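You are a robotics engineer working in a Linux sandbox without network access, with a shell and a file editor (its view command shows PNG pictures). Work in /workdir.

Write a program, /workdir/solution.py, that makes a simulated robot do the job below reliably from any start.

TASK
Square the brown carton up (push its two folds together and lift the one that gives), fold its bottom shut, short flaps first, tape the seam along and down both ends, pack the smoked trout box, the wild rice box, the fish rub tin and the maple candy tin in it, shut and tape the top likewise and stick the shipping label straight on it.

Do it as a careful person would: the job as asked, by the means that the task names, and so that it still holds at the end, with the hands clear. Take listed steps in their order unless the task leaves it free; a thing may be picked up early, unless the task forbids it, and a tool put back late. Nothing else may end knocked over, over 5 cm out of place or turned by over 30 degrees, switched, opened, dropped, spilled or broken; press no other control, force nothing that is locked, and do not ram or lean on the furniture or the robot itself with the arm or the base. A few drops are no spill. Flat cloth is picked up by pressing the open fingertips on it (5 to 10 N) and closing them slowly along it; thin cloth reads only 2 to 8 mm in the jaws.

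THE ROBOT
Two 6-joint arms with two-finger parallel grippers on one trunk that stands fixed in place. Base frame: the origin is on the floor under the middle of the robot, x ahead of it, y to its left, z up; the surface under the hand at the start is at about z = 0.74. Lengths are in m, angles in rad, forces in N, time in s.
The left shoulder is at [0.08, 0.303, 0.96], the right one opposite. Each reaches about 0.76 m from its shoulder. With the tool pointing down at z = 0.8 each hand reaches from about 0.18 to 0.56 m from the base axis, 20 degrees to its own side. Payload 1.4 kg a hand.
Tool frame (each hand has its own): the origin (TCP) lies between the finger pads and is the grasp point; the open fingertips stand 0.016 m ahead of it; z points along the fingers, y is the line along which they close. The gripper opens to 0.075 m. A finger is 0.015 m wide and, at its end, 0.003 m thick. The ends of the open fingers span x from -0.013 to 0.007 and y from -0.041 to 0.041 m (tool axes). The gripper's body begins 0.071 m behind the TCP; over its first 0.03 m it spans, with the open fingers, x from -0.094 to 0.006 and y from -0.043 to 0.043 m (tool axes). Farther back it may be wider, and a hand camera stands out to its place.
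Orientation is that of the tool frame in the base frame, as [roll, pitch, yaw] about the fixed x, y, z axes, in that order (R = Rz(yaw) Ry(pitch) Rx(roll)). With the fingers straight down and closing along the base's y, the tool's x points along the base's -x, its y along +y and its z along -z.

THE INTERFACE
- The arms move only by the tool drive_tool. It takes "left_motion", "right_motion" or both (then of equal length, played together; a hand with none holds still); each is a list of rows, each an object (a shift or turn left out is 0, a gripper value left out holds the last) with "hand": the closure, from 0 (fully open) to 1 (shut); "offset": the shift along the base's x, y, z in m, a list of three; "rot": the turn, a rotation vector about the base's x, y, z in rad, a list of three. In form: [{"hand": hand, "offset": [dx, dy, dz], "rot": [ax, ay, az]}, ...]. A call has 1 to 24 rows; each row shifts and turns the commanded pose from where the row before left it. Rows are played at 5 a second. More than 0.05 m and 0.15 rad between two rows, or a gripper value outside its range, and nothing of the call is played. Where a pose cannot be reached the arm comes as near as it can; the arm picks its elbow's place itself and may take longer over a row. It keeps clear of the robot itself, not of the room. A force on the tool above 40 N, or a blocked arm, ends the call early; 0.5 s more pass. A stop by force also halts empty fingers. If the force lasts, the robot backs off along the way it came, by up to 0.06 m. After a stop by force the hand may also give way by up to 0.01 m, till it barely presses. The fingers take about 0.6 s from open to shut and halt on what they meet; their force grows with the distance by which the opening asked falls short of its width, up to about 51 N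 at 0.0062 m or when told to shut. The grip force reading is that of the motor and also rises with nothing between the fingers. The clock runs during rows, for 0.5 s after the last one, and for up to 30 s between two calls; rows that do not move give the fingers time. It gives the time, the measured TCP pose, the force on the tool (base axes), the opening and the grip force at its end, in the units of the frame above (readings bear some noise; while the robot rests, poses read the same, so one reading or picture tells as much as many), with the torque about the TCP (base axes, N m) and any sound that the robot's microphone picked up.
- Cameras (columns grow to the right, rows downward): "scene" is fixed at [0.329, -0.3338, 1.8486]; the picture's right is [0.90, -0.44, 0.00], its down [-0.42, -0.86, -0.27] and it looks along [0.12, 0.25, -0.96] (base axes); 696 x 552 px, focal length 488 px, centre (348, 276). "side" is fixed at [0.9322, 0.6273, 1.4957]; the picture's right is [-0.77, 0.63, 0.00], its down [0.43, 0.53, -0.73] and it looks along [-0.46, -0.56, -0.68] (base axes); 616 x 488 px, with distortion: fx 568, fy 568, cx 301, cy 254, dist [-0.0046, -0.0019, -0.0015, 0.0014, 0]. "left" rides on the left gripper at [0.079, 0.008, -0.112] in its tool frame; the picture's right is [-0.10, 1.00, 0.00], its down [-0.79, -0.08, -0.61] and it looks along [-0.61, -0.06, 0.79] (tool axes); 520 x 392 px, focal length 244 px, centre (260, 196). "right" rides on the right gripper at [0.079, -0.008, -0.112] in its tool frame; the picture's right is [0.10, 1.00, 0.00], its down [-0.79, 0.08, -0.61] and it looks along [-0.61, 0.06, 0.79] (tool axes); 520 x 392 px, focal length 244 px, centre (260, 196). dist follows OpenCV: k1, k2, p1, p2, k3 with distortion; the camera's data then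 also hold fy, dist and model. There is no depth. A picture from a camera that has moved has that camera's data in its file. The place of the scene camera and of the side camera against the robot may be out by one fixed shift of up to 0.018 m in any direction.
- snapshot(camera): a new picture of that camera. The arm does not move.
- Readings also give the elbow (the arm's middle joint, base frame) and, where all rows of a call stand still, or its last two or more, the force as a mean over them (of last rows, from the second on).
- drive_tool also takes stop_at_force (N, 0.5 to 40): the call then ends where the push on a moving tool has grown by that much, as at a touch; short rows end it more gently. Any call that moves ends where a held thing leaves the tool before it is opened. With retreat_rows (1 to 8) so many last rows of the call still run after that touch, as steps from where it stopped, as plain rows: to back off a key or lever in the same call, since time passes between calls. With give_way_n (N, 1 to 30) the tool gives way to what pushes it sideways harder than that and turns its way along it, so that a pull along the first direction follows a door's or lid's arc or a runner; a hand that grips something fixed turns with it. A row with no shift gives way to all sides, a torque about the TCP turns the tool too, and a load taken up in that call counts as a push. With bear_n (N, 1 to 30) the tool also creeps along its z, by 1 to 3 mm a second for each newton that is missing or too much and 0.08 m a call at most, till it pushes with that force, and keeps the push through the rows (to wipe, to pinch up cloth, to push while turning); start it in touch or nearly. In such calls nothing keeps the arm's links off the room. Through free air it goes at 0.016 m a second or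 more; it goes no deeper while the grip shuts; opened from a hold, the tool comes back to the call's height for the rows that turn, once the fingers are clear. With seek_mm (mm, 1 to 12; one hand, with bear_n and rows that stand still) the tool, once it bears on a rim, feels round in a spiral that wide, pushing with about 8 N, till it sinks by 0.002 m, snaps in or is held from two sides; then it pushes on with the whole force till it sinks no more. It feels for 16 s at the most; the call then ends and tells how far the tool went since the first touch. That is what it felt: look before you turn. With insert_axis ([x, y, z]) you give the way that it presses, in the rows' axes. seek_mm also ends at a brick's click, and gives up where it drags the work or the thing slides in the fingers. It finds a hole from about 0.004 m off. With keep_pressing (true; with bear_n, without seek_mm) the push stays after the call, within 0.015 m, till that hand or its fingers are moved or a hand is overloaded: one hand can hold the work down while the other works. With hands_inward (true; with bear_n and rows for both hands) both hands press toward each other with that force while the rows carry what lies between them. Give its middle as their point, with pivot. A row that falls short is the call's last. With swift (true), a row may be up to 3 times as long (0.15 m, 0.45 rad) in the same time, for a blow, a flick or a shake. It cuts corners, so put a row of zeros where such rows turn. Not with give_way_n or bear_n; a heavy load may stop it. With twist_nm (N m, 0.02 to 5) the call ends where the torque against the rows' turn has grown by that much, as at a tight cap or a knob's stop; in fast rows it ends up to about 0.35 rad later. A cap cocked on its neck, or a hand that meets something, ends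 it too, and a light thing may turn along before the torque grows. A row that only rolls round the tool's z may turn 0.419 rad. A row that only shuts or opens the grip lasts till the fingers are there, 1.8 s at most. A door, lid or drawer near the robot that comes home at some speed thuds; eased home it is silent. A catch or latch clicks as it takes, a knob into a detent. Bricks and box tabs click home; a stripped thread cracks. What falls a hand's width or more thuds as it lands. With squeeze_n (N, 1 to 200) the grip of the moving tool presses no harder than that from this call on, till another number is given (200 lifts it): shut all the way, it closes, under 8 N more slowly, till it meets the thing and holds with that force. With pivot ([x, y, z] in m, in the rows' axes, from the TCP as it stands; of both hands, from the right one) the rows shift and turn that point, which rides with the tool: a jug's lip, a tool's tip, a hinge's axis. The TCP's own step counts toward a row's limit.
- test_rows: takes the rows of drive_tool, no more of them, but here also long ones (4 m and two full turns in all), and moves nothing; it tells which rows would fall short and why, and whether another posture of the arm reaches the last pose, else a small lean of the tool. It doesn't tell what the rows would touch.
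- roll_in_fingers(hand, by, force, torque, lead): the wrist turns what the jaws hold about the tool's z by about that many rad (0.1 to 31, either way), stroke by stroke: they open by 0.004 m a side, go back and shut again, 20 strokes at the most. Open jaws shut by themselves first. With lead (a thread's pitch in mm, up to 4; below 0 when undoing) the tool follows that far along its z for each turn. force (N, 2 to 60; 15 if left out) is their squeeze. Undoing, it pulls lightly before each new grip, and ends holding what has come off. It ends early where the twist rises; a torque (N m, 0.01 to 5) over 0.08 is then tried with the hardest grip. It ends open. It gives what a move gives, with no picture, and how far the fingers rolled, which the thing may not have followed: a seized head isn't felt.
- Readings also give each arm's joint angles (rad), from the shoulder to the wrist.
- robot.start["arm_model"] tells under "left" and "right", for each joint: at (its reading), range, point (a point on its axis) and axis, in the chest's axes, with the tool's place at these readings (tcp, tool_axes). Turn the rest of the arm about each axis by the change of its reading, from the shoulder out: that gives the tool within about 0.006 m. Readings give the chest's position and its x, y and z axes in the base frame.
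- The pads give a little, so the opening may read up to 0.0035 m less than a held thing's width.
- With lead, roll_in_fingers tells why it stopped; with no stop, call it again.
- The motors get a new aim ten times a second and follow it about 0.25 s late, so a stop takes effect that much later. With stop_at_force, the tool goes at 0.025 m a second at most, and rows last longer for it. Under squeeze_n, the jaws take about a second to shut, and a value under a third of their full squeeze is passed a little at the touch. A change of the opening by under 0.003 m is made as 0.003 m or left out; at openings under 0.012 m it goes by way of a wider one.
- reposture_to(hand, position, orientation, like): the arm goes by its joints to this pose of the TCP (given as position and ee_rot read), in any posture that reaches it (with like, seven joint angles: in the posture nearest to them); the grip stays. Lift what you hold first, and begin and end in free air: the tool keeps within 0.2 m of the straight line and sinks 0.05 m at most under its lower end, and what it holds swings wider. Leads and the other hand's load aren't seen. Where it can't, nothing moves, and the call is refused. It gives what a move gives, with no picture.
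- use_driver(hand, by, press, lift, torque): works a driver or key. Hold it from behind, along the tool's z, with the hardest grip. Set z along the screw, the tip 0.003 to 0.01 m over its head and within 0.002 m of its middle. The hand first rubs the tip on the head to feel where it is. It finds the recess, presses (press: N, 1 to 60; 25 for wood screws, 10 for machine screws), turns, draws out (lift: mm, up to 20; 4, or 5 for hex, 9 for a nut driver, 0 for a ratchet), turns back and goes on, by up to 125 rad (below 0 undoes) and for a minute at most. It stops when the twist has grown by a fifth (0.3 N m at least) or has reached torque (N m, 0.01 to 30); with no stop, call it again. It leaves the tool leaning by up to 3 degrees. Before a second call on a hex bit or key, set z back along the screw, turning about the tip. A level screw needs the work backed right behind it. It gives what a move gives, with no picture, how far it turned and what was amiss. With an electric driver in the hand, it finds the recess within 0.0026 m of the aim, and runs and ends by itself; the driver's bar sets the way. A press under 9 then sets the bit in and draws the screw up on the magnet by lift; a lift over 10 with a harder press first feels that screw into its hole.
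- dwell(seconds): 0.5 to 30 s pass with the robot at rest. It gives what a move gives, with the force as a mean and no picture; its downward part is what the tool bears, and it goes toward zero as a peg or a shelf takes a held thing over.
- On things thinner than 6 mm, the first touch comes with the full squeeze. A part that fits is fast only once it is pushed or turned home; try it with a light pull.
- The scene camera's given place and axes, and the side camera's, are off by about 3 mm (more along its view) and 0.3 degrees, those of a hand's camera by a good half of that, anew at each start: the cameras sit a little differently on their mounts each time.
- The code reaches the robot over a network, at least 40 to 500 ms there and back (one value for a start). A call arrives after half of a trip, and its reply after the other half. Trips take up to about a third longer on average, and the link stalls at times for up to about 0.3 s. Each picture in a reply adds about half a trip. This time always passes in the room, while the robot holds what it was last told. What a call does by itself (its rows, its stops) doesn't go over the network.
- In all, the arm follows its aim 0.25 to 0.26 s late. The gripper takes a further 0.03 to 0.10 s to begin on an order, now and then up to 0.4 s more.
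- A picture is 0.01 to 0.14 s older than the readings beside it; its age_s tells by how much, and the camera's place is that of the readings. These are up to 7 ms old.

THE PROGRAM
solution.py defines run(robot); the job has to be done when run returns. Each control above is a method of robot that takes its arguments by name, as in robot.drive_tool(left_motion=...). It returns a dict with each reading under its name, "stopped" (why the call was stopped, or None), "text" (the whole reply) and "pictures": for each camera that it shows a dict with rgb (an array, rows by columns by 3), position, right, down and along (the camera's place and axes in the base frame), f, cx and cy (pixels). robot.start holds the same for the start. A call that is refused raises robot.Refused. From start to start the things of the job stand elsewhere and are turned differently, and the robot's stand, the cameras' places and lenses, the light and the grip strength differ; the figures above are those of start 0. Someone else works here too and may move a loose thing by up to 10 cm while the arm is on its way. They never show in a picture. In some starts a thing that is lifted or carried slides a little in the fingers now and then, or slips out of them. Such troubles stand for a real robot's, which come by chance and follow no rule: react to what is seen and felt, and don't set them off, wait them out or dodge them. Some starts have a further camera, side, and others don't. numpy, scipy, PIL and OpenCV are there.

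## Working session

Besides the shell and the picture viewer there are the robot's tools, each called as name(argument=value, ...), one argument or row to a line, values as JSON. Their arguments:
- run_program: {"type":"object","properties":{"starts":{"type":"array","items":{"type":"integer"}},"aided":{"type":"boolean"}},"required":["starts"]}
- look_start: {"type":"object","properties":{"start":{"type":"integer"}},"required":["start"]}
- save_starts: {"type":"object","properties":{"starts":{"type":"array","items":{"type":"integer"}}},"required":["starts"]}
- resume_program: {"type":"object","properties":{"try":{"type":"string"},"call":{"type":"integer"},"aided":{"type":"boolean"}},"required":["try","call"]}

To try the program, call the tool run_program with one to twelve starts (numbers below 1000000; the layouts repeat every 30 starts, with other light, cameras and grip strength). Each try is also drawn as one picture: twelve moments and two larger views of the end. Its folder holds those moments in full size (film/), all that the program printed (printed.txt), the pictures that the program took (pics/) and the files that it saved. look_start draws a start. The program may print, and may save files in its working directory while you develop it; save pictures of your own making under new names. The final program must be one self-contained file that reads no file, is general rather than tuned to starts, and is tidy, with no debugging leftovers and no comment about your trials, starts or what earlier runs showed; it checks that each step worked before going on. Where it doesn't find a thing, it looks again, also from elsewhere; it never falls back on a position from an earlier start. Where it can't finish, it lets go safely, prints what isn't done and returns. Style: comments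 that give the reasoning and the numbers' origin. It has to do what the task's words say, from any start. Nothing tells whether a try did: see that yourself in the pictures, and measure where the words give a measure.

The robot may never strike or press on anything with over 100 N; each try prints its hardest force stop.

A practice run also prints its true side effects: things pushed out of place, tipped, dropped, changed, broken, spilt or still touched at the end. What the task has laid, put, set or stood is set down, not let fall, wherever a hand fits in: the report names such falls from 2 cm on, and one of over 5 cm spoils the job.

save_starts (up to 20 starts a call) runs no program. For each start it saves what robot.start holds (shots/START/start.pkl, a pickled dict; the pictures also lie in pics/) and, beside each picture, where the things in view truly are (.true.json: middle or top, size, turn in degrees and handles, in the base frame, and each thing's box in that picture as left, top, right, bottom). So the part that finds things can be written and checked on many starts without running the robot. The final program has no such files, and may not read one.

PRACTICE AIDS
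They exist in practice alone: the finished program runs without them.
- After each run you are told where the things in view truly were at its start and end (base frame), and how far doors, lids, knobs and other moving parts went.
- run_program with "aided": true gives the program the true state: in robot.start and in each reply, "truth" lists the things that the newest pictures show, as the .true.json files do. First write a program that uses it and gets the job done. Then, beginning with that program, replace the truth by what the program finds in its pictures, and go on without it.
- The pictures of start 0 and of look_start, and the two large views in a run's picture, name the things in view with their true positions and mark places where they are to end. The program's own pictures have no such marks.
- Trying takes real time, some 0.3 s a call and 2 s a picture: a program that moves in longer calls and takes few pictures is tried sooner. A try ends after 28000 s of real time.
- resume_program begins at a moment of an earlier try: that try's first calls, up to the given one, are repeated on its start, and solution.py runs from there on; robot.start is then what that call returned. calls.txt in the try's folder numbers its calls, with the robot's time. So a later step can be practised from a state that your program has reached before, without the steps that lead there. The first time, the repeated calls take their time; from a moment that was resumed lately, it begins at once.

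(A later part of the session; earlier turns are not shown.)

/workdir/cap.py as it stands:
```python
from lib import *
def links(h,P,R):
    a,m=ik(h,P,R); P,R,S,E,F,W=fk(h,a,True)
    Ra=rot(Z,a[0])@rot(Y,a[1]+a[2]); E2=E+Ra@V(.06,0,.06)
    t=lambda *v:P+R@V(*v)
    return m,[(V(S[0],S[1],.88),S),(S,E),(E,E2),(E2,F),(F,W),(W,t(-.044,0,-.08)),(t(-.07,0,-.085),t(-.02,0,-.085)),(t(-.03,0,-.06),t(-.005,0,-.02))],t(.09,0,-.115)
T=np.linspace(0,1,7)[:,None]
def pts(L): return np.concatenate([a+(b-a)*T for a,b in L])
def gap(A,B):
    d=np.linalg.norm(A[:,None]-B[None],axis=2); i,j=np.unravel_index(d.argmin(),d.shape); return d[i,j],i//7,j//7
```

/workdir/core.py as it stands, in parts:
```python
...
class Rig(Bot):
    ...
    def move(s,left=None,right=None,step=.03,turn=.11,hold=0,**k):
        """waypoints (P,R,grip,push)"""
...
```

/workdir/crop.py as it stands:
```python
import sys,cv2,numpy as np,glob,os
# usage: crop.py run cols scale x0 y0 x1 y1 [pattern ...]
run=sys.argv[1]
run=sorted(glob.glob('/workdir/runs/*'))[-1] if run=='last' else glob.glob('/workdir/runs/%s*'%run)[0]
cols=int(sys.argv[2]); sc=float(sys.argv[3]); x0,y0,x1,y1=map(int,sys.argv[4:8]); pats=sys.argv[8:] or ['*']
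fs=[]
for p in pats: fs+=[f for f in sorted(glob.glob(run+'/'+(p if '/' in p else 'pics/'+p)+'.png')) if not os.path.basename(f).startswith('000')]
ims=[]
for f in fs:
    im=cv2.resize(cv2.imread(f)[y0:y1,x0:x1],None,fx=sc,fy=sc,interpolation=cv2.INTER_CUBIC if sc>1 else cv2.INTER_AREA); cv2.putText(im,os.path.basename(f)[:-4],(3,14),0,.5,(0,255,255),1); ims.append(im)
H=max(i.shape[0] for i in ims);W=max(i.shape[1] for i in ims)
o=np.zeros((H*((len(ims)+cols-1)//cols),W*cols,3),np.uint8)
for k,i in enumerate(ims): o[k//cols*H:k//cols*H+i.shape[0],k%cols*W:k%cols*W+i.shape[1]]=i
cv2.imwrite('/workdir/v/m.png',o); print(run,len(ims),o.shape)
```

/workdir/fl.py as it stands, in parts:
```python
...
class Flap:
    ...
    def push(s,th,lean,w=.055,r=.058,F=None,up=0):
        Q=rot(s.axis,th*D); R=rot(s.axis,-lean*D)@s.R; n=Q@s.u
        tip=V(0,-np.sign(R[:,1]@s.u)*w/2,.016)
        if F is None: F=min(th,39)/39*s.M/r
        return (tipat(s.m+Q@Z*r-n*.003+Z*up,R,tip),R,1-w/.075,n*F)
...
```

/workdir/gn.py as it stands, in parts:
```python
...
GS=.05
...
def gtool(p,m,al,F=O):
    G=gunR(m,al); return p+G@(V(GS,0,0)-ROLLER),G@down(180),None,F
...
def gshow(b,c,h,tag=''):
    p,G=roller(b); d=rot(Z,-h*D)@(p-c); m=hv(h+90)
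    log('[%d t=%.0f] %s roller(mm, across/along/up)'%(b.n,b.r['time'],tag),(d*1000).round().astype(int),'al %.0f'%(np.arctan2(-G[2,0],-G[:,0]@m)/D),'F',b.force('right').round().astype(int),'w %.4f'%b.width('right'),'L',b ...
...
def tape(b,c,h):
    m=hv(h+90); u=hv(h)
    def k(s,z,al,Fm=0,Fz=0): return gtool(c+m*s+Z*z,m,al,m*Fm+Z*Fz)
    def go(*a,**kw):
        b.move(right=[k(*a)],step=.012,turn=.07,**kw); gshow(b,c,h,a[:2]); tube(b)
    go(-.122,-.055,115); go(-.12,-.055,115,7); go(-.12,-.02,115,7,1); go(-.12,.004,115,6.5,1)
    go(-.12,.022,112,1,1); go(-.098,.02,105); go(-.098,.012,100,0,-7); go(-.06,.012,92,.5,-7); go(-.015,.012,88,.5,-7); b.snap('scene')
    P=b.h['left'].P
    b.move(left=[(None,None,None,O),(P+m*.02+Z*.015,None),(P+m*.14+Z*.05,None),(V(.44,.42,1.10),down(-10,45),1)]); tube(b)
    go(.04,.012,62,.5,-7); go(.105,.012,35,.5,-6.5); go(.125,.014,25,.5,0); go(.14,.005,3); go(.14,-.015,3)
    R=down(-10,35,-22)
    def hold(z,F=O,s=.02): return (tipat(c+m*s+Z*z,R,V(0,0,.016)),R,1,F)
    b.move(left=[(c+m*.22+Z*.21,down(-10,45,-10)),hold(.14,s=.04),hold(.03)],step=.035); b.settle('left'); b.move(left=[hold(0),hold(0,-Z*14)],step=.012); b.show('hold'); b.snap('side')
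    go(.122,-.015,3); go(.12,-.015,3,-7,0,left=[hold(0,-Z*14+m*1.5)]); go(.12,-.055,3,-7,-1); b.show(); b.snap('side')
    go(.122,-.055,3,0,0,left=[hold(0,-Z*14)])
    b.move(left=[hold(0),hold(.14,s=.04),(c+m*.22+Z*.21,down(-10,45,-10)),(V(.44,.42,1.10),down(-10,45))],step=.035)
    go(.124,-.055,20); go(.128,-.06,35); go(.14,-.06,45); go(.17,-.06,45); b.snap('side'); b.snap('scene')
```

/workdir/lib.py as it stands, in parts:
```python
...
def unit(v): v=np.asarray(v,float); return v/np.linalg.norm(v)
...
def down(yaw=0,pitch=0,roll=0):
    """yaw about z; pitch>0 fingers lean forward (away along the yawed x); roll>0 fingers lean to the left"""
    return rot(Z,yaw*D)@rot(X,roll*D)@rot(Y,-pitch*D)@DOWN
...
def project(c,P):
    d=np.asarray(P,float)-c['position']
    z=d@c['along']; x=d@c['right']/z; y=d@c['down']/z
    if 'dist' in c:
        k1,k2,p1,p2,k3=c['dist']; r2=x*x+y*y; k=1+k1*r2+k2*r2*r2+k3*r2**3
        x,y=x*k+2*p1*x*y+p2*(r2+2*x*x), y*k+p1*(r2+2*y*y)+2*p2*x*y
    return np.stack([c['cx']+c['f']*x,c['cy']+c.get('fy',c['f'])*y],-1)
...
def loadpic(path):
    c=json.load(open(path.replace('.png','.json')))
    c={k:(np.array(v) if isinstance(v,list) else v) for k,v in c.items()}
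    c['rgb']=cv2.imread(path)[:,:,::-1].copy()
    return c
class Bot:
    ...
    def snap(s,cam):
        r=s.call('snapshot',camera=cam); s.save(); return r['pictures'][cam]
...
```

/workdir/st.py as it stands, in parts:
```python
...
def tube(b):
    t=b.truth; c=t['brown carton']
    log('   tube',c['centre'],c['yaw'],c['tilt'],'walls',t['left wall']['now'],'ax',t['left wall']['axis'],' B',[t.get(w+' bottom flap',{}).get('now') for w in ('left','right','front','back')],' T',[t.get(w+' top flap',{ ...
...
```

View /workdir/v/m.png

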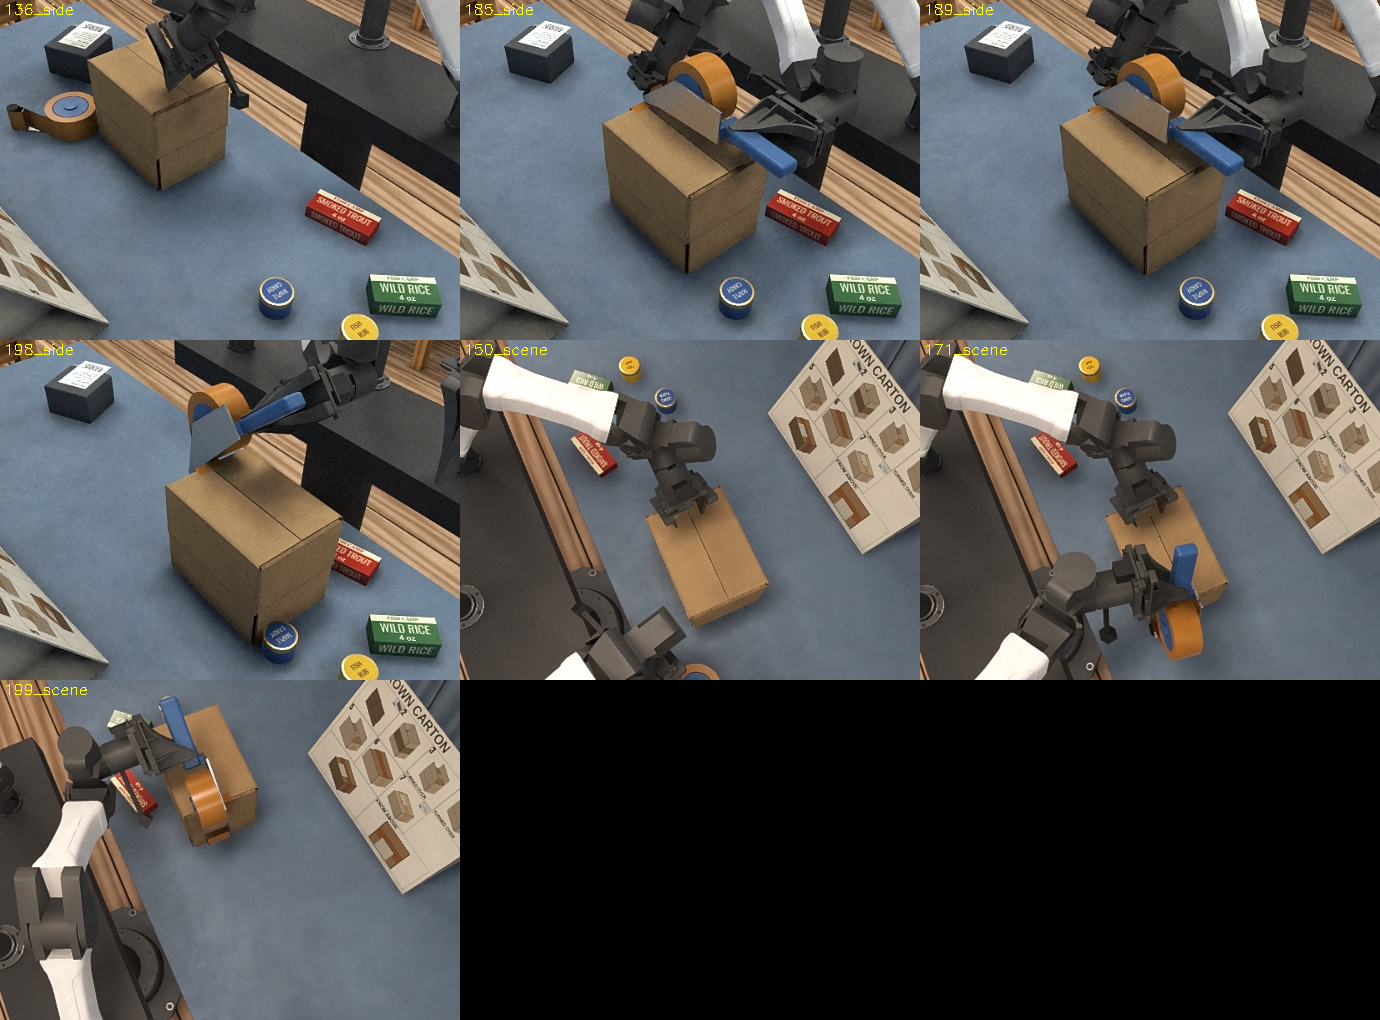

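View /workdir/runs/063_start0/film.png

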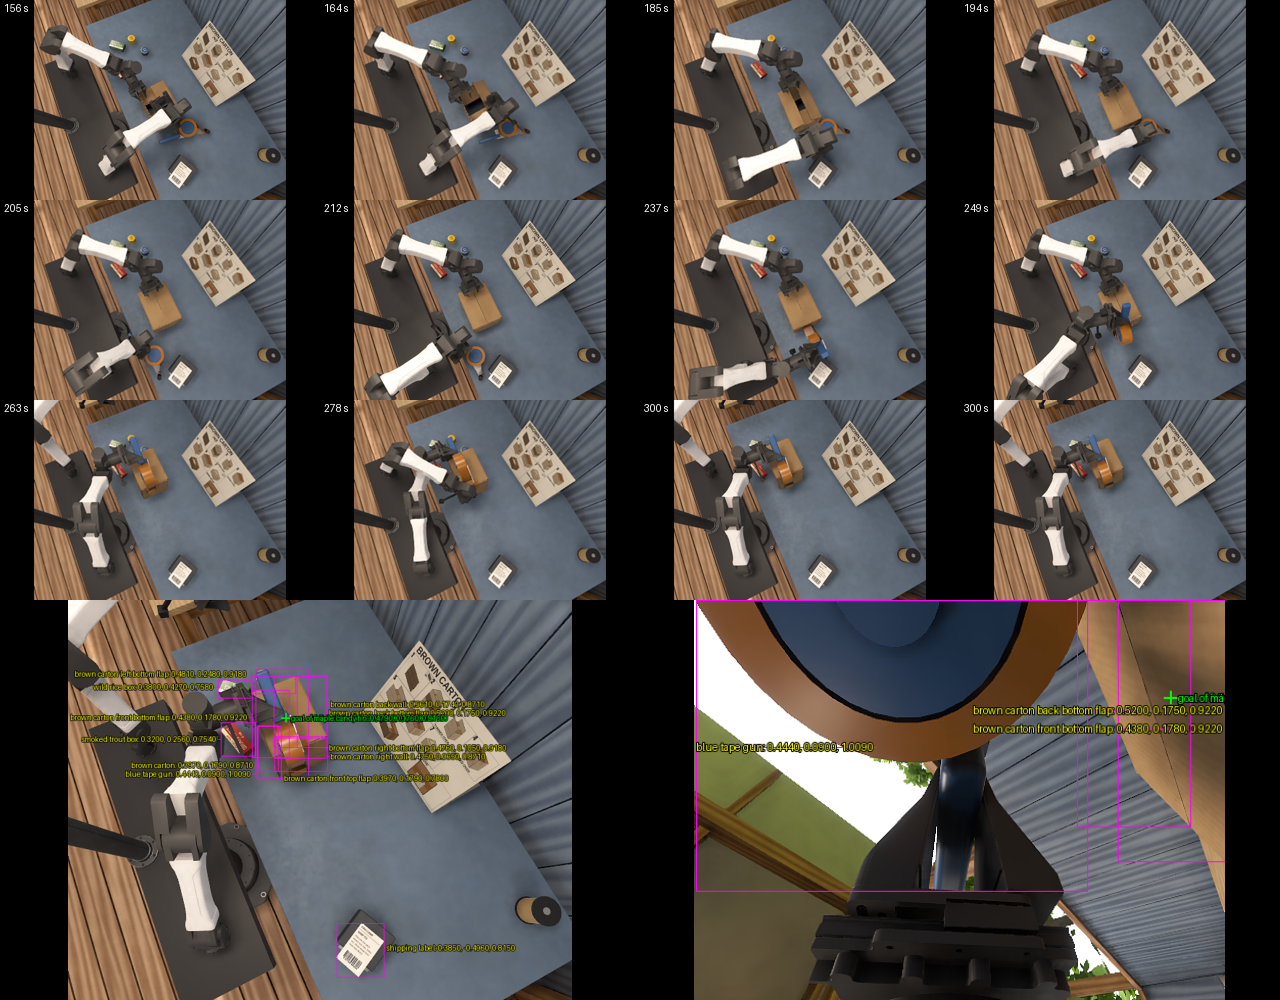

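```bash
cd /workdir
cat > /tmp/a.py <<'E'
from gn import *
import glob
c=V(.441,-.121,.924); h=-1.5
for n in (108,116,120,123,124,125,126,127,128,129,130):
    st=pickle.load(open('/workdir/runs/063_start0/state_%03d.pkl'%n,'rb'))
    g=st['truth']['blue tape gun']; r=st['r']
    P=V(*r['right_position']); R=Rot.from_euler('xyz',r['right_ee_rot']).as_matrix(); G=R@down(180).T
    Hr=P-G@V(GS,0,0); Cr=Hr+G@V(.094,.017,0)
    if n==123: print(g)
    print(n,'handle err',((V(*g['handles'][0])-Hr)*1000).round(),'centre err',((V(*g['centre'])-Cr)*1000).round(), g['yaw'],g.get('tilt'))
E
./py /tmp/a.py
```

```text
108 handle err [-21.  69.  -8.] centre err [ 66. -99.   3.] -72.0 3
116 handle err [ -4.  -4. -60.] centre err [ -4.  -4. -59.] -72.0 0
120 handle err [ 2. -0. -1.] centre err [4. 3. 1.] -70.0 2
{'name': 'blue tape gun', 'centre': [0.428, -0.378, 0.968], 'size': [0.307, 0.125, 0.058], 'yaw': 87.0, 'tilt': 91, 'foot_top_z': [0.802, 1.134], 'handles': [[0.426, -0.399, 1.06]]}
123 handle err [-7.  4.  3.] centre err [-6. -0.  3.] 87.0 91
124 handle err [-8.  2.  4.] centre err [-7. -2.  3.] 87.0 91
125 handle err [-8. -0.  4.] centre err [-6. -6.  3.] 87.0 91
126 handle err [-8. -1.  3.] centre err [-6. -6.  3.] 86.0 92
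127 handle err [-8. -0.  4.] centre err [-7. -5.  2.] 84.0 92
128 handle err [-8.  1.  3.] centre err [-7. -3.  3.] 84.0 92
129 handle err [-8.  1.  3.] centre err [-7. -3.  3.] 84.0 91
130 handle err [-7.  1.  3.] centre err [-6. -3.  3.] 157.0 79
```

```bash
cd /workdir; cat > /tmp/a.py <<'E'
from gn import *
c=V(.441,-.121,.924); h=-1.5
for n in range(123,132):
    st=pickle.load(open('/workdir/runs/063_start0/state_%03d.pkl'%n,'rb'))
    r=st['r']; H=st['mem']['hands']['right']
    P=V(*r['right_position']); R=Rot.from_euler('xyz',r['right_ee_rot']).as_matrix()
    q=ik('right',P,R)[0]; qc=ik('right',*st['cmd']['right'])[0]
    J=jac('right',q); a=R@V(.176,.04,0); Jp=J[:3]-np.cross(a,J[3:].T).T
    tau=KP*(qc-q)-J.T@np.r_[4.2*Z,np.cross(R@V(.06,0,0),4.2*Z)]
    Wt=1/(KP*FR); F=np.linalg.lstsq((Jp.T)*Wt[:,None],tau*Wt,rcond=None)[0]
    print(n,'q',(q/D).round(),'F',F.round(1),'res',((tau-Jp.T@F)*Wt).round(1),'push',H.push.round(1))
    if n in(125,129): print((Jp@np.diag(1/KP)@Jp.T*1000).round(1))
E
./py /tmp/a.py
```

```text
123 q [-25. -12.  67. -55.  24.  25.] F [-1.7 -1.2  1.3] res [-0.1  1.3  1.2 -0.8  0.6 -0.2] push [0. 0. 0.]
124 q [-18. -15.  68. -54.  17.  26.] F [ 2.   0.8 -1.6] res [ 0.9 -0.9  1.9 -0.7  0.3 -0.5] push [0. 0. 0.]
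125 q [-18. -15.  69. -53.  17.  27.] F [ 3.3  7.7 -2.5] res [ 1.1 -1.1  1.8 -0.8  0.5 -0.7] push [0.2 7.  0. ]
[[ 6.1 -3.9  5.2]
 [-3.9  8.2  0.7]
 [ 5.2  0.7  8.7]]
126 q [-17. -23.  64. -41.  16.  27.] F [-0.3  5.8  0.9] res [ 0.5  0.5 -1.2 -0.1  0.4 -0.4] push [0.2 7.  1. ]
127 q [-17. -26.  59. -34.  17.  27.] F [-0.6  4.9  0.4] res [ 1.1 -0.5 -0.7 -0.2  0.3 -0.6] push [0.2 6.5 1. ]
128 q [-15. -29.  55. -27.  14.  24.] F [-0.1 -0.3  0.1] res [ 1.5 -0.4 -0.8 -0.3  0.5 -0.9] push [0. 1. 1.]
129 q [ -3. -30.  53. -23.   1.  15.] F [-0.5 -0.7  0.2] res [ 2.1 -0.7 -0.6 -0.  -0.2 -0.6] push [0. 0. 0.]
[[ 5.7 -2.1  6.4]
 [-2.1  8.7  1.6]
 [ 6.4  1.6 11.2]]
130 q [  2. -29.  55. -15.  -4.   7.] F [ 1.9  0.1 -2.8] res [ 1.1  0.1 -0.  -0.2  0.5 -0.6] push [ 0.  0. -7.]
131 q [ 19. -25.  52. -13. -23.  -2.] F [-0.8  2.3  1.9] res [ 1.6  1.3 -0.6 -0.1 -0.  -0.5] push [ 0.   0.5 -7. ]
```

```bash
cd /workdir; sed -n '1,3p;20,40p' runs/063_start0/calls.txt | cut -c1-150; cat > solution.py <<'E'
import sys; sys.path.insert(0,'/workdir')
from gn import *
def run(robot):
  try:
    b=Rig(robot,'/workdir/runs/063_start0/state_127.pkl')
    c=V(.441,-.121,.924); h=-1.5; m=hv(h+90)
    def k(s,z,al,Fm=0,Fz=0): return gtool(c+m*s+Z*z,m,al,m*Fm+Z*Fz)
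    def go(*a,**kw):
        b.move(right=[k(*a)],step=.012,turn=.07,**kw); gshow(b,c,h,a[:2]); tube(b)
    for cam in ('side','scene','right'): b.snap(cam)
    go(-.12,.012,115,6.5,1); b.snap('side')
    go(-.12,.02,115,6.5,1); b.snap('side')
    go(-.12,.028,115,6.5,1); b.snap('side')
  except Exception:
    import traceback; log(traceback.format_exc()[-300:])
E
```

```text
1 2.1 s drive_tool
2 2.5 s snapshot
3 3.0 s snapshot
20 34.3 s drive_tool
21 39.1 s drive_tool
22 41.8 s drive_tool
23 42.1 s snapshot
24 42.6 s snapshot
25 48.6 s drive_tool
26 50.3 s drive_tool
27 51.9 s drive_tool
28 52.2 s snapshot
29 53.9 s drive_tool
30 55.3 s drive_tool
31 56.8 s drive_tool
32 58.4 s drive_tool
33 58.8 s snapshot
34 60.4 s drive_tool
35 61.6 s drive_tool
36 61.9 s snapshot
37 63.1 s drive_tool
38 64.3 s drive_tool
39 65.7 s drive_tool
40 66.9 s drive_tool
```

resume_program(
  try="063_start0",
  call=127,
  aided=true,
)

```text
start 0: the program ran to its end; ended at 246 s after 9 calls; force stops 0; side effects: post carton back bottom is still touched; post carton front bottom is still touched; post gun is still touched; picture: runs/064_start0/film.png
truly, at the start (base frame, m): brown carton middle [0.484, 0.089, 0.742], turned -100.0 degrees; smoked trout box middle [0.32, 0.256, 0.754], turned 103.0 degrees; brown carton inside top [0.441, 0.097, 0.823], turned -100.0 degrees; wild rice box middle [0.38, 0.427, 0.758], turned 137.0 degrees; fish rub tin middle [0.491, 0.428, 0.759], turned 173.0 degrees; maple candy tin middle [0.535, 0.306, 0.759], turned -6.0 degrees; shipping label middle [0.385, -0.496, 0.815], turned -65.0 degrees; brown carton back bottom flap middle [0.366, -0.052, 0.751], turned to 0.0 degrees (shut 90.0, open 0.0); brown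 carton back wall middle [0.456, -0.068, 0.751], turned to 178.0 degrees (shut 90.0, open 0.0); brown carton front bottom flap middle [0.395, 0.105, 0.742], turned to 0.0 degrees (shut 90.0, open 0.0); brown carton left bottom flap middle [0.404, 0.134, 0.748], turned to 0.0 degrees (shut 90.0, open 0.0); brown carton left wall middle [0.49, 0.119, 0.748], turned to 2.0 degrees (shut 90.0, open 0.0); brown carton back top flap middle [0.546, -0.084, 0.751], turned to 0.0 degrees (shut 90.0, open 0.0); brown carton front top flap middle [0.574, 0.073, 0.742], turned to 0.0 degrees (shut 90.0, open 0.0); brown carton left top flap middle [0.576, 0.104, 0.748], turned to 0.0 degrees (shut 90.0, open 0.0); blue tape gun middle [0.51, -0.295, 0.769], turned -8.0 degrees
truly, at the end (base frame, m): brown carton middle [0.359, -0.119, 0.871], turned -92.0 degrees; smoked trout box middle [0.32, 0.256, 0.754], turned 103.0 degrees; brown carton inside top [0.441, -0.121, 0.916], turned -92.0 degrees; wild rice box middle [0.38, 0.427, 0.758], turned 137.0 degrees; fish rub tin middle [0.491, 0.428, 0.759], turned 173.0 degrees; maple candy tin middle [0.535, 0.306, 0.759], turned -6.0 degrees; shipping label middle [0.385, -0.496, 0.815], turned -65.0 degrees; brown carton left bottom flap middle [0.443, -0.05, 0.918], turned to 90.0 degrees (shut 90.0, open 0.0); blue tape gun middle [0.422, -0.312, 1.054], turned 95.0 degrees; brown carton left wall middle [0.444, -0.009, 0.871], turned to 89.9 degrees (shut 90.0, open 0.0); brown carton front bottom flap middle [0.4, -0.12, 0.922], turned to 90.3 degrees (shut 90.0, open 0.0); brown carton back bottom flap middle [0.482, -0.122, 0.922], turned to 90.3 degrees (shut 90.0, open 0.0); brown carton back wall middle [0.523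, -0.123, 0.871], turned to 90.1 degrees (shut 90.0, open 0.0); brown carton right bottom flap middle [0.439, -0.192, 0.918], turned to 90.7 degrees (shut 90.0, open 0.0); brown carton left top flap middle [0.444, -0.009, 0.784], turned to 0.0 degrees (shut 90.0, open 0.0); brown carton back top flap middle [0.522, -0.124, 0.78], turned to 0.7 degrees (shut 90.0, open 0.0)
truly, parts that move: brown carton back bottom flap turns from 90 (shut) to 0 (open) degrees: 0 at the start, 0 to 90.3 on the way, 90.3 at the end; brown carton back wall turns from 90 (shut) to 0 (open) degrees: 178 at the start, 90.1 to 178 on the way, 90.1 at the end; brown carton front bottom flap turns from 90 (shut) to 0 (open) degrees: 0 at the start, 0 to 90.3 on the way, 90.3 at the end; brown carton left bottom flap turns from 90 (shut) to 0 (open) degrees: 0 at the start, 0 to 90 on the way, 90 at the end; brown carton left wall turns from 90 (shut) to 0 (open) degrees: 2 at the start, 2 to 89.9 on the way, 89.9 at the end; brown carton back top flap turns from 90 (shut) to 0 (open) degrees: 0 at the start, 0 to 0.7 on the way, 0.7 at the end; brown carton front top flap turns from 90 (shut) to 0 (open) degrees: 0 at the start, 0 to 0.6 on the way, 0.6 at the end; brown carton left top flap turns from 90 (shut) to 0 (open) degrees: 0 at the start, 0 to 0 on the way, 0 at the end
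```

```bash
cd /workdir; ./ll; python3 crop.py last 2 3.0 120 40 360 240 '*side'
```

```text
/workdir/runs/064_start0
[131 t=242] (-0.12, 0.012) roller(mm, across/along/up) [-21 -71  29] al 122 F [-2  1 -7] w 0.0217 L [ 0.437 -0.037  0.932] ## [0.359, -0.119, 0.871] -92.0 89.9   B [90.0, 90.7, 90.3, 90.3]
[133 t=244] (-0.12, 0.02) roller(mm, across/along/up) [-22 -71  38] al 122 F [ 0  0 -6] w 0.0217 L [ 0.437 -0.037  0.932] ## [0.359, -0.119, 0.871] -92.0 89.9   B [90.0, 90.7, 90.3, 90.3]
[135 t=246] (-0.12, 0.028) roller(mm, across/along/up) [-23 -70  46] al 122 F [ 1 -1 -6] w 0.0217 L [ 0.437 -0.037  0.932] ## [0.359, -0.119, 0.871] -92.0 89.9   B [90.0, 90.7, 90.3, 90.3]
/workdir/runs/064_start0 4 (1200, 1440, 3)
```

View /workdir/v/m.png

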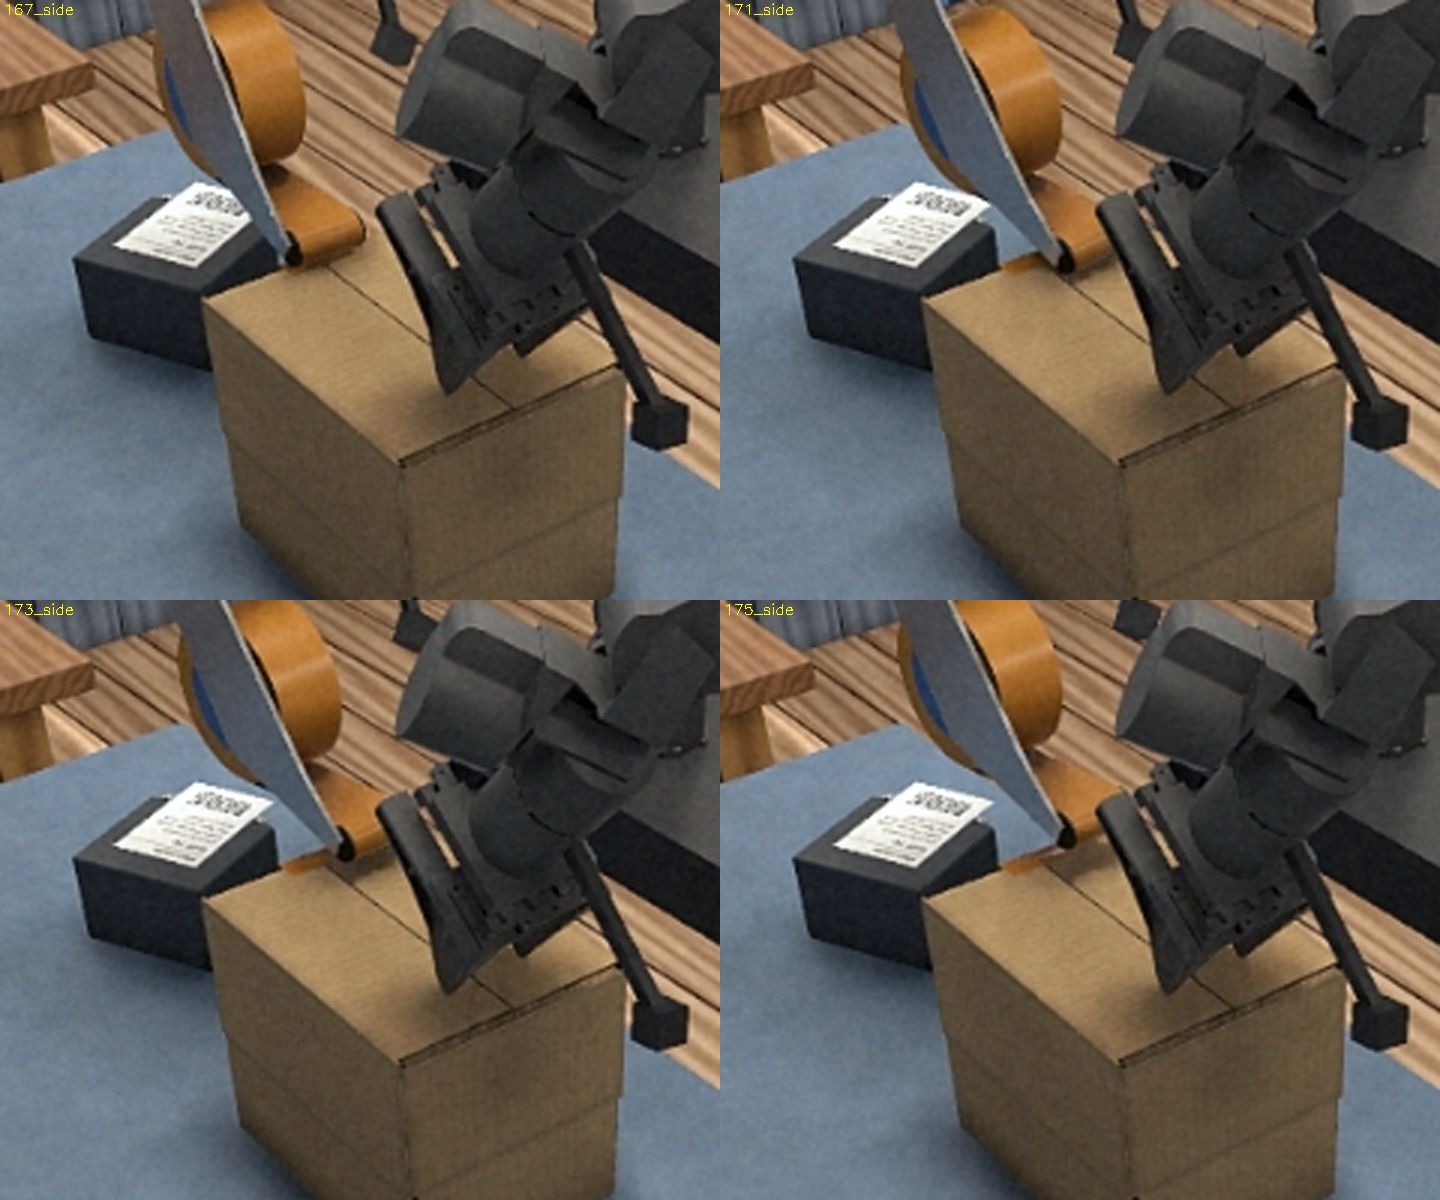

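```bash
cd /workdir; ls runs/064_start0/pics; cat > /tmp/a.py <<'E'
from gn import *
import glob
fs=sorted(glob.glob('/workdir/runs/064_start0/pics/*.png'))
ims=[]
for f,n in ((fs[0],128),(fs[1],128),(fs[3],131),(fs[5],135)):
    c=loadpic(f); st=pickle.load(open('/workdir/runs/064_start0/state_%03d.pkl'%n,'rb')); r=st['r']; g=st['truth']['blue tape gun']
    P=V(*r['right_position']); R=Rot.from_euler('xyz',r['right_ee_rot']).as_matrix(); G=R@down(180).T
    H=V(*g['handles'][0]); C=V(*g['centre'])
    a=unit(G@V(.094,.017,0)); b_=unit(C-H); G2=rot(np.cross(a,b_),1)@G
    cc=V(.441,-.121,.924); u=hv(-2); m=hv(88)
    pts=[cc+u*.0835*i+m*.112*j for i in(-1,1) for j in(-1,1)]
    rp=[H+G2@(ROLLER+V(0,0,z)) for z in(-.025,.025)]
    p0=project(c,rp[0]); x0,y0=(p0-50).astype(int); S=7
    im=cv2.resize(c['rgb'][y0:y0+100,x0:x0+100,::-1],None,fx=S,fy=S,interpolation=cv2.INTER_CUBIC)
    for p,col in [(p,(0,255,0)) for p in pts]+[(p,(0,255,255)) for p in rp]:
        q=(project(c,p)-(x0,y0))*S; cv2.circle(im,tuple(q.astype(int)),4,col,-1)
    print(f[-14:],(rp[0]+rp[1])/2-cc); ims.append(im)
cv2.imwrite('/workdir/v/m.png',np.vstack([np.hstack(ims[:2]),np.hstack(ims[2:])]))
E
./py /tmp/a.py
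```

```text
167_side.json
167_side.png
168_scene.json
168_scene.png
169_right.json
169_right.png
171_side.json
171_side.png
173_side.json
173_side.png
175_side.json
175_side.png
s/167_side.png [-0.01   -0.0928  0.0241]
/168_scene.png [-0.01   -0.0928  0.0241]
s/171_side.png [-0.0285 -0.0774  0.0241]
s/175_side.png [-0.0299 -0.0771  0.0416]
```

View /workdir/v/m.png

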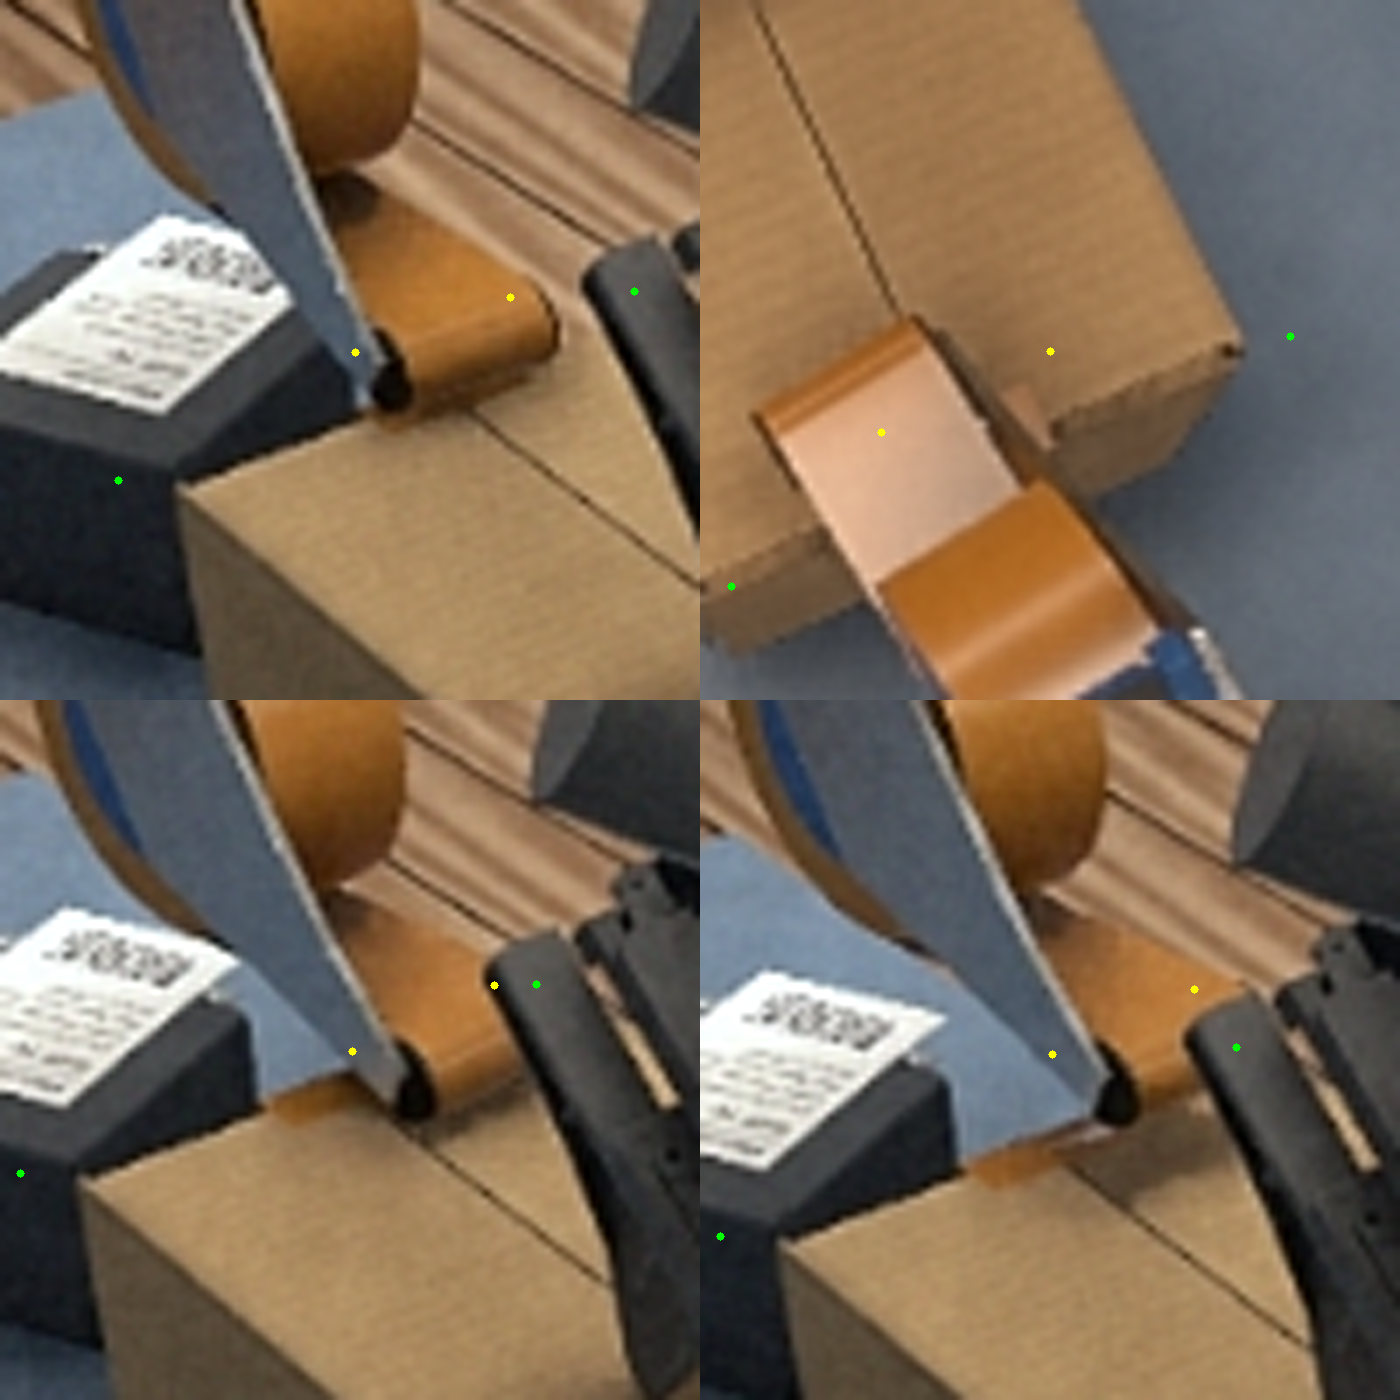

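```bash
cd /workdir; python3 - <<'E'
s=open('gn.py').read()
a=s.index("    go(-.122,-.055,115); go(-.12,-.055,115,7)"); e=s.index("    P=b.h['left'].P")
s=s[:a]+"""    go(-.14,-.055,93); go(-.118,-.055,93); go(-.116,-.055,93,7); go(-.116,-.025,93,7,1); go(-.116,.0,90,6.5,1)
    go(-.116,.01,86,1,1); go(-.11,.028,80); go(-.085,.024,75); b.snap('side'); go(-.085,.012,75,1,-7); b.snap('side'); go(-.06,.012,75,.5,-7); go(-.03,.012,75,.5,-7); b.snap('scene')
"""+s[e:]
s=s.replace("def k(s,z,al,Fm=0,Fz=0): return gtool(c+m*s+Z*z,m,al,m*Fm+Z*Fz)","def k(s,z,al,Fm=0,Fz=0): return gtool(c+m*s+Z*z+u*.008,m,al,m*Fm+Z*Fz)")
s=s.replace("go(.04,.012,62,.5,-7)","go(.04,.012,58,.5,-7)")
open('gn.py','w').write(s)
E
cat > solution.py <<'E'
import sys; sys.path.insert(0,'/workdir')
from gn import *
def run(robot):
  try:
    b=Rig(robot,'/workdir/runs/063_start0/state_123.pkl')
    c=V(.441,-.121,.924); h=-1.5
    tape(b,c,h)
  except Exception:
    import traceback; log(traceback.format_exc()[-300:])
E
./py dry.py
```

```text
  !! gap 148 0.114 <- [148 t=276] (0.122, -0.015) ro
  !! gap 149 0.109 <- [149 t=277] (0.12, -0.015) rol
dry done
```

resume_program(
  try="063_start0",
  call=123,
  aided=true,
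)

```text
start 0: the program ran to its end; ended at 282 s after 25 calls; force stops 0; side effects: post carton front bottom is still touched; post gun is still touched; picture: runs/065_start0/film.png
truly, at the start (base frame, m): brown carton middle [0.484, 0.089, 0.742], turned -100.0 degrees; smoked trout box middle [0.32, 0.256, 0.754], turned 103.0 degrees; brown carton inside top [0.441, 0.097, 0.823], turned -100.0 degrees; wild rice box middle [0.38, 0.427, 0.758], turned 137.0 degrees; fish rub tin middle [0.491, 0.428, 0.759], turned 173.0 degrees; maple candy tin middle [0.535, 0.306, 0.759], turned -6.0 degrees; shipping label middle [0.385, -0.496, 0.815], turned -65.0 degrees; brown carton back bottom flap middle [0.366, -0.052, 0.751], turned to 0.0 degrees (shut 90.0, open 0.0); brown carton back wall middle [0.456, -0.068, 0.751], turned to 178.0 degrees (shut 90.0, open 0.0); brown carton front bottom flap middle [0.395, 0.105, 0.742], turned to 0.0 degrees (shut 90.0, open 0.0); brown carton left bottom flap middle [0.404, 0.134, 0.748], turned to 0.0 degrees (shut 90.0, open 0.0); brown carton left wall middle [0.49, 0.119, 0.748], turned to 2.0 degrees (shut 90.0, open 0.0); brown carton back top flap middle [0.546, -0.084, 0.751], turned to 0.0 degrees (shut 90.0, open 0.0); brown carton front top flap middle [0.574, 0.073, 0.742], turned to 0.0 degrees (shut 90.0, open 0.0); brown carton left top flap middle [0.576, 0.104, 0.748], turned to 0.0 degrees (shut 90.0, open 0.0); blue tape gun middle [0.51, -0.295, 0.769], turned -8.0 degrees
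truly, at the end (base frame, m): brown carton middle [0.36, -0.121, 0.871], turned -92.0 degrees; smoked trout box middle [0.32, 0.256, 0.754], turned 103.0 degrees; brown carton inside top [0.441, -0.123, 0.916], turned -92.0 degrees; wild rice box middle [0.38, 0.427, 0.758], turned 137.0 degrees; fish rub tin middle [0.491, 0.428, 0.759], turned 173.0 degrees; maple candy tin middle [0.535, 0.306, 0.759], turned -6.0 degrees; shipping label middle [0.385, -0.496, 0.815], turned -65.0 degrees; brown carton front bottom flap middle [0.4, -0.122, 0.922], turned to 90.3 degrees (shut 90.0, open 0.0); brown carton left bottom flap middle [0.444, -0.052, 0.918], turned to 90.0 degrees (shut 90.0, open 0.0); brown carton back bottom flap middle [0.483, -0.124, 0.922], turned to 90.2 degrees (shut 90.0, open 0.0); blue tape gun middle [0.452, 0.141, 0.972], turned -93.0 degrees; brown carton right bottom flap middle [0.439, -0.194, 0.918], turned to 90.7 degrees (shut 90.0, open 0.0); brown carton left wall middle [0.445, -0.011, 0.871], turned to 89.9 degrees (shut 90.0, open 0.0); brown carton back wall middle [0.523, -0.126, 0.871], turned to 90.1 degrees (shut 90.0, open 0.0); brown carton right wall middle [0.438, -0.235, 0.871], turned to 89.9 degrees (shut 90.0, open 0.0); brown carton left top flap middle [0.445, -0.011, 0.784], turned to 0.0 degrees (shut 90.0, open 0.0)
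truly, parts that move: brown carton back bottom flap turns from 90 (shut) to 0 (open) degrees: 0 at the start, 0 to 90.3 on the way, 90.2 at the end; brown carton back wall turns from 90 (shut) to 0 (open) degrees: 178 at the start, 90.1 to 178 on the way, 90.1 at the end; brown carton front bottom flap turns from 90 (shut) to 0 (open) degrees: 0 at the start, 0 to 90.3 on the way, 90.3 at the end; brown carton left bottom flap turns from 90 (shut) to 0 (open) degrees: 0 at the start, 0 to 90 on the way, 90 at the end; brown carton left wall turns from 90 (shut) to 0 (open) degrees: 2 at the start, 2 to 89.9 on the way, 89.9 at the end; brown carton back top flap turns from 90 (shut) to 0 (open) degrees: 0 at the start, 0 to 0.8 on the way, 0.8 at the end; brown carton front top flap turns from 90 (shut) to 0 (open) degrees: 0 at the start, 0 to 0.6 on the way, 0.2 at the end; brown carton left top flap turns from 90 (shut) to 0 (open) degrees: 0 at the start, 0 to 0 on the way, 0 at the end
```

```bash
cd /workdir; ./ll | sed 's/roller(mm, across.along.up)//; s/ B \[.*//'; python3 crop.py last 3 1.5 110 40 410 300 '*side'
```

```text
/workdir/runs/065_start0
[124 t=236] (-0.14, -0.055)  [   8 -140  -55] al 93 F [-2  0 -7] w 0.0217 L [ 0.437 -0.037  0.932] ## [0.359, -0.119, 0.871] -92.0 89.9  
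[125 t=238] (-0.118, -0.055)  [   7 -118  -56] al 93 F [-4 -3 -5] w 0.0217 L [ 0.437 -0.037  0.932] ## [0.359, -0.119, 0.871] -92.0 89.9  
[126 t=239] (-0.116, -0.055)  [   5 -106  -54] al 95 F [-3 -7 -6] w 0.0217 L [ 0.437 -0.037  0.932] ## [0.359, -0.119, 0.871] -92.0 89.9  
  >> ['heard: rip']
[127 t=241] (-0.116, -0.025)  [   9 -106  -18] al 95 F [ 0 -5 -8] w 0.0217 L [ 0.437 -0.037  0.932] ## [0.359, -0.119, 0.871] -92.0 89.9  
  >> ['heard: rip']
[128 t=242] (-0.116, 0.0)  [ 11 -75  25] al 96 F [-1  1 -7] w 0.0217 L [ 0.437 -0.037  0.932] ## [0.359, -0.119, 0.871] -92.0 89.9  
[129 t=244] (-0.116, 0.01)  [  14 -105   24] al 88 F [-3 -1 -6] w 0.0217 L [ 0.437 -0.037  0.932] ## [0.359, -0.119, 0.871] -92.0 89.9  
[130 t=245] (-0.11, 0.028)  [   8 -109   28] al 81 F [-2 -2 -7] w 0.0217 L [ 0.437 -0.037  0.932] ## [0.359, -0.119, 0.871] -92.0 89.9  
[131 t=247] (-0.085, 0.024)  [  8 -85  22] al 76 F [-1 -2 -6] w 0.0217 L [ 0.437 -0.037  0.932] ## [0.359, -0.119, 0.871] -92.0 89.9  
[133 t=249] (-0.085, 0.012)  [  8 -82  13] al 75 F [1 0 6] w 0.0217 L [ 0.438 -0.037  0.932] ## [0.359, -0.119, 0.871] -92.0 89.9  
  >> ['heard: rip']
[135 t=251] (-0.06, 0.012)  [  8 -67  13] al 74 F [-2 -4  1] w 0.0217 L [ 0.438 -0.037  0.932] ## [0.359, -0.119, 0.871] -92.0 89.9  
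  >> ['heard: rip']
[136 t=252] (-0.03, 0.012)  [  8 -38  13] al 74 F [-2 -4  2] w 0.0217 L [ 0.438 -0.037  0.932] ## [0.359, -0.119, 0.871] -92.0 89.9  
  >> ['heard: rip, rip']
[140 t=263] (0.04, 0.012)  [ 8 34 10] al 57 F [-2 -3  1] w 0.0217 L [0.442 0.423 1.101] ## [0.359, -0.119, 0.871] -92.0 89.9  
  >> ['heard: rip, rip']
[141 t=266] (0.105, 0.012)  [  8 105   5] al 36 F [-2 -6 -1] w 0.0217 L [0.442 0.423 1.1  ] ## [0.359, -0.119, 0.871] -92.0 89.9  
[142 t=268] (0.125, 0.014)  [ 10 126  16] al 26 F [ 0  1 -4] w 0.0217 L [0.442 0.423 1.101] ## [0.359, -0.119, 0.871] -92.0 89.9  
[143 t=270] (0.14, 0.005)  [  8 137  11] al 4 F [ -6 -10  -3] w 0.0217 L [0.442 0.423 1.101] ## [0.359, -0.119, 0.871] -92.0 89.9  
[144 t=272] (0.14, -0.015)  [  8 138  -9] al 4 F [-2 -4 -2] w 0.0217 L [0.442 0.424 1.101] ## [0.359, -0.119, 0.871] -92.0 89.9  
  >> ['stopped in row 10 (left hand): the arm was blocked (hand on something outside); the commanded pose is now the measured one']
                                                                  ~~~~~~^^^^^^^^^^^^^^^^^^^^^^^^^^^^^^^^^^^^^^^^
  File "/workdir/core.py", line 45, in move
    if not k.get('stop_at_force'): raise Exception('stopped')
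                                   ^^^^^^^^^^^^^^^^^^^^^^^^^^
Exception: stopped

/workdir/runs/065_start0 2 (390, 1350, 3)
```

View /workdir/v/m.png

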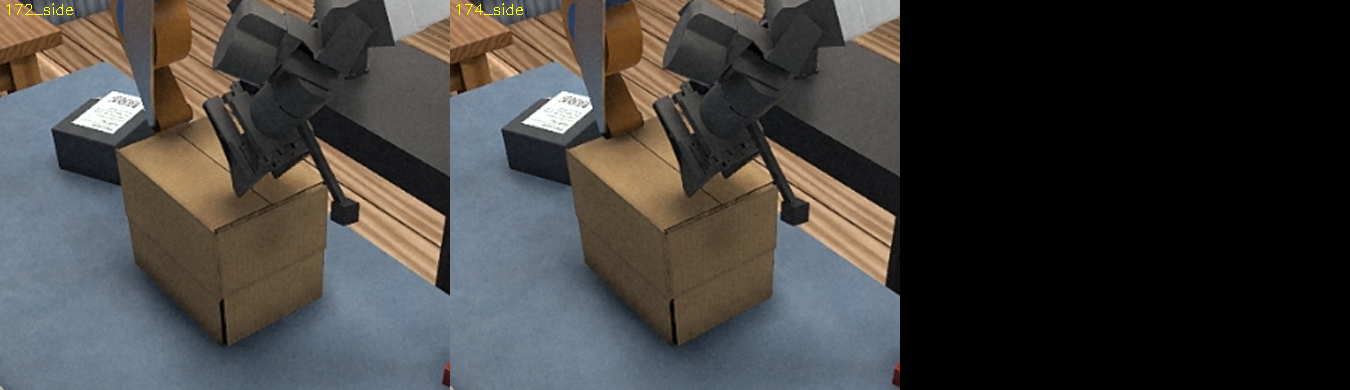

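```bash
cd /workdir; ls runs/065_start0/film | tr '\n' ' '; cat > /tmp/a.py <<'E'
from gn import *
st=pickle.load(open('/workdir/runs/065_start0/state_145.pkl','rb')); r=st['r']
print(st['n'],r['left_position'],r['left_ee_rot'],r['left_contact_force'],r['right_position'])
E
./py /tmp/a.py; ls runs/065_start0/*.pkl | tail -3
```

```text
00_192s.png 01_204s.png 02_204s.png 03_218s.png 04_232s.png 05_245s.png 06_245s.png 07_252s.png 08_266s.png 09_282s.png 10_282s.png 11_282s.png 145 [0.4353, -0.097, 0.9696] [-2.668, 0.565, -3.053] [1.9, -1.7, 2.4] [0.4581, 0.1896, 0.9668]
runs/065_start0/state_146.pkl
runs/065_start0/state_147.pkl
runs/065_start0/state_148.pkl
```

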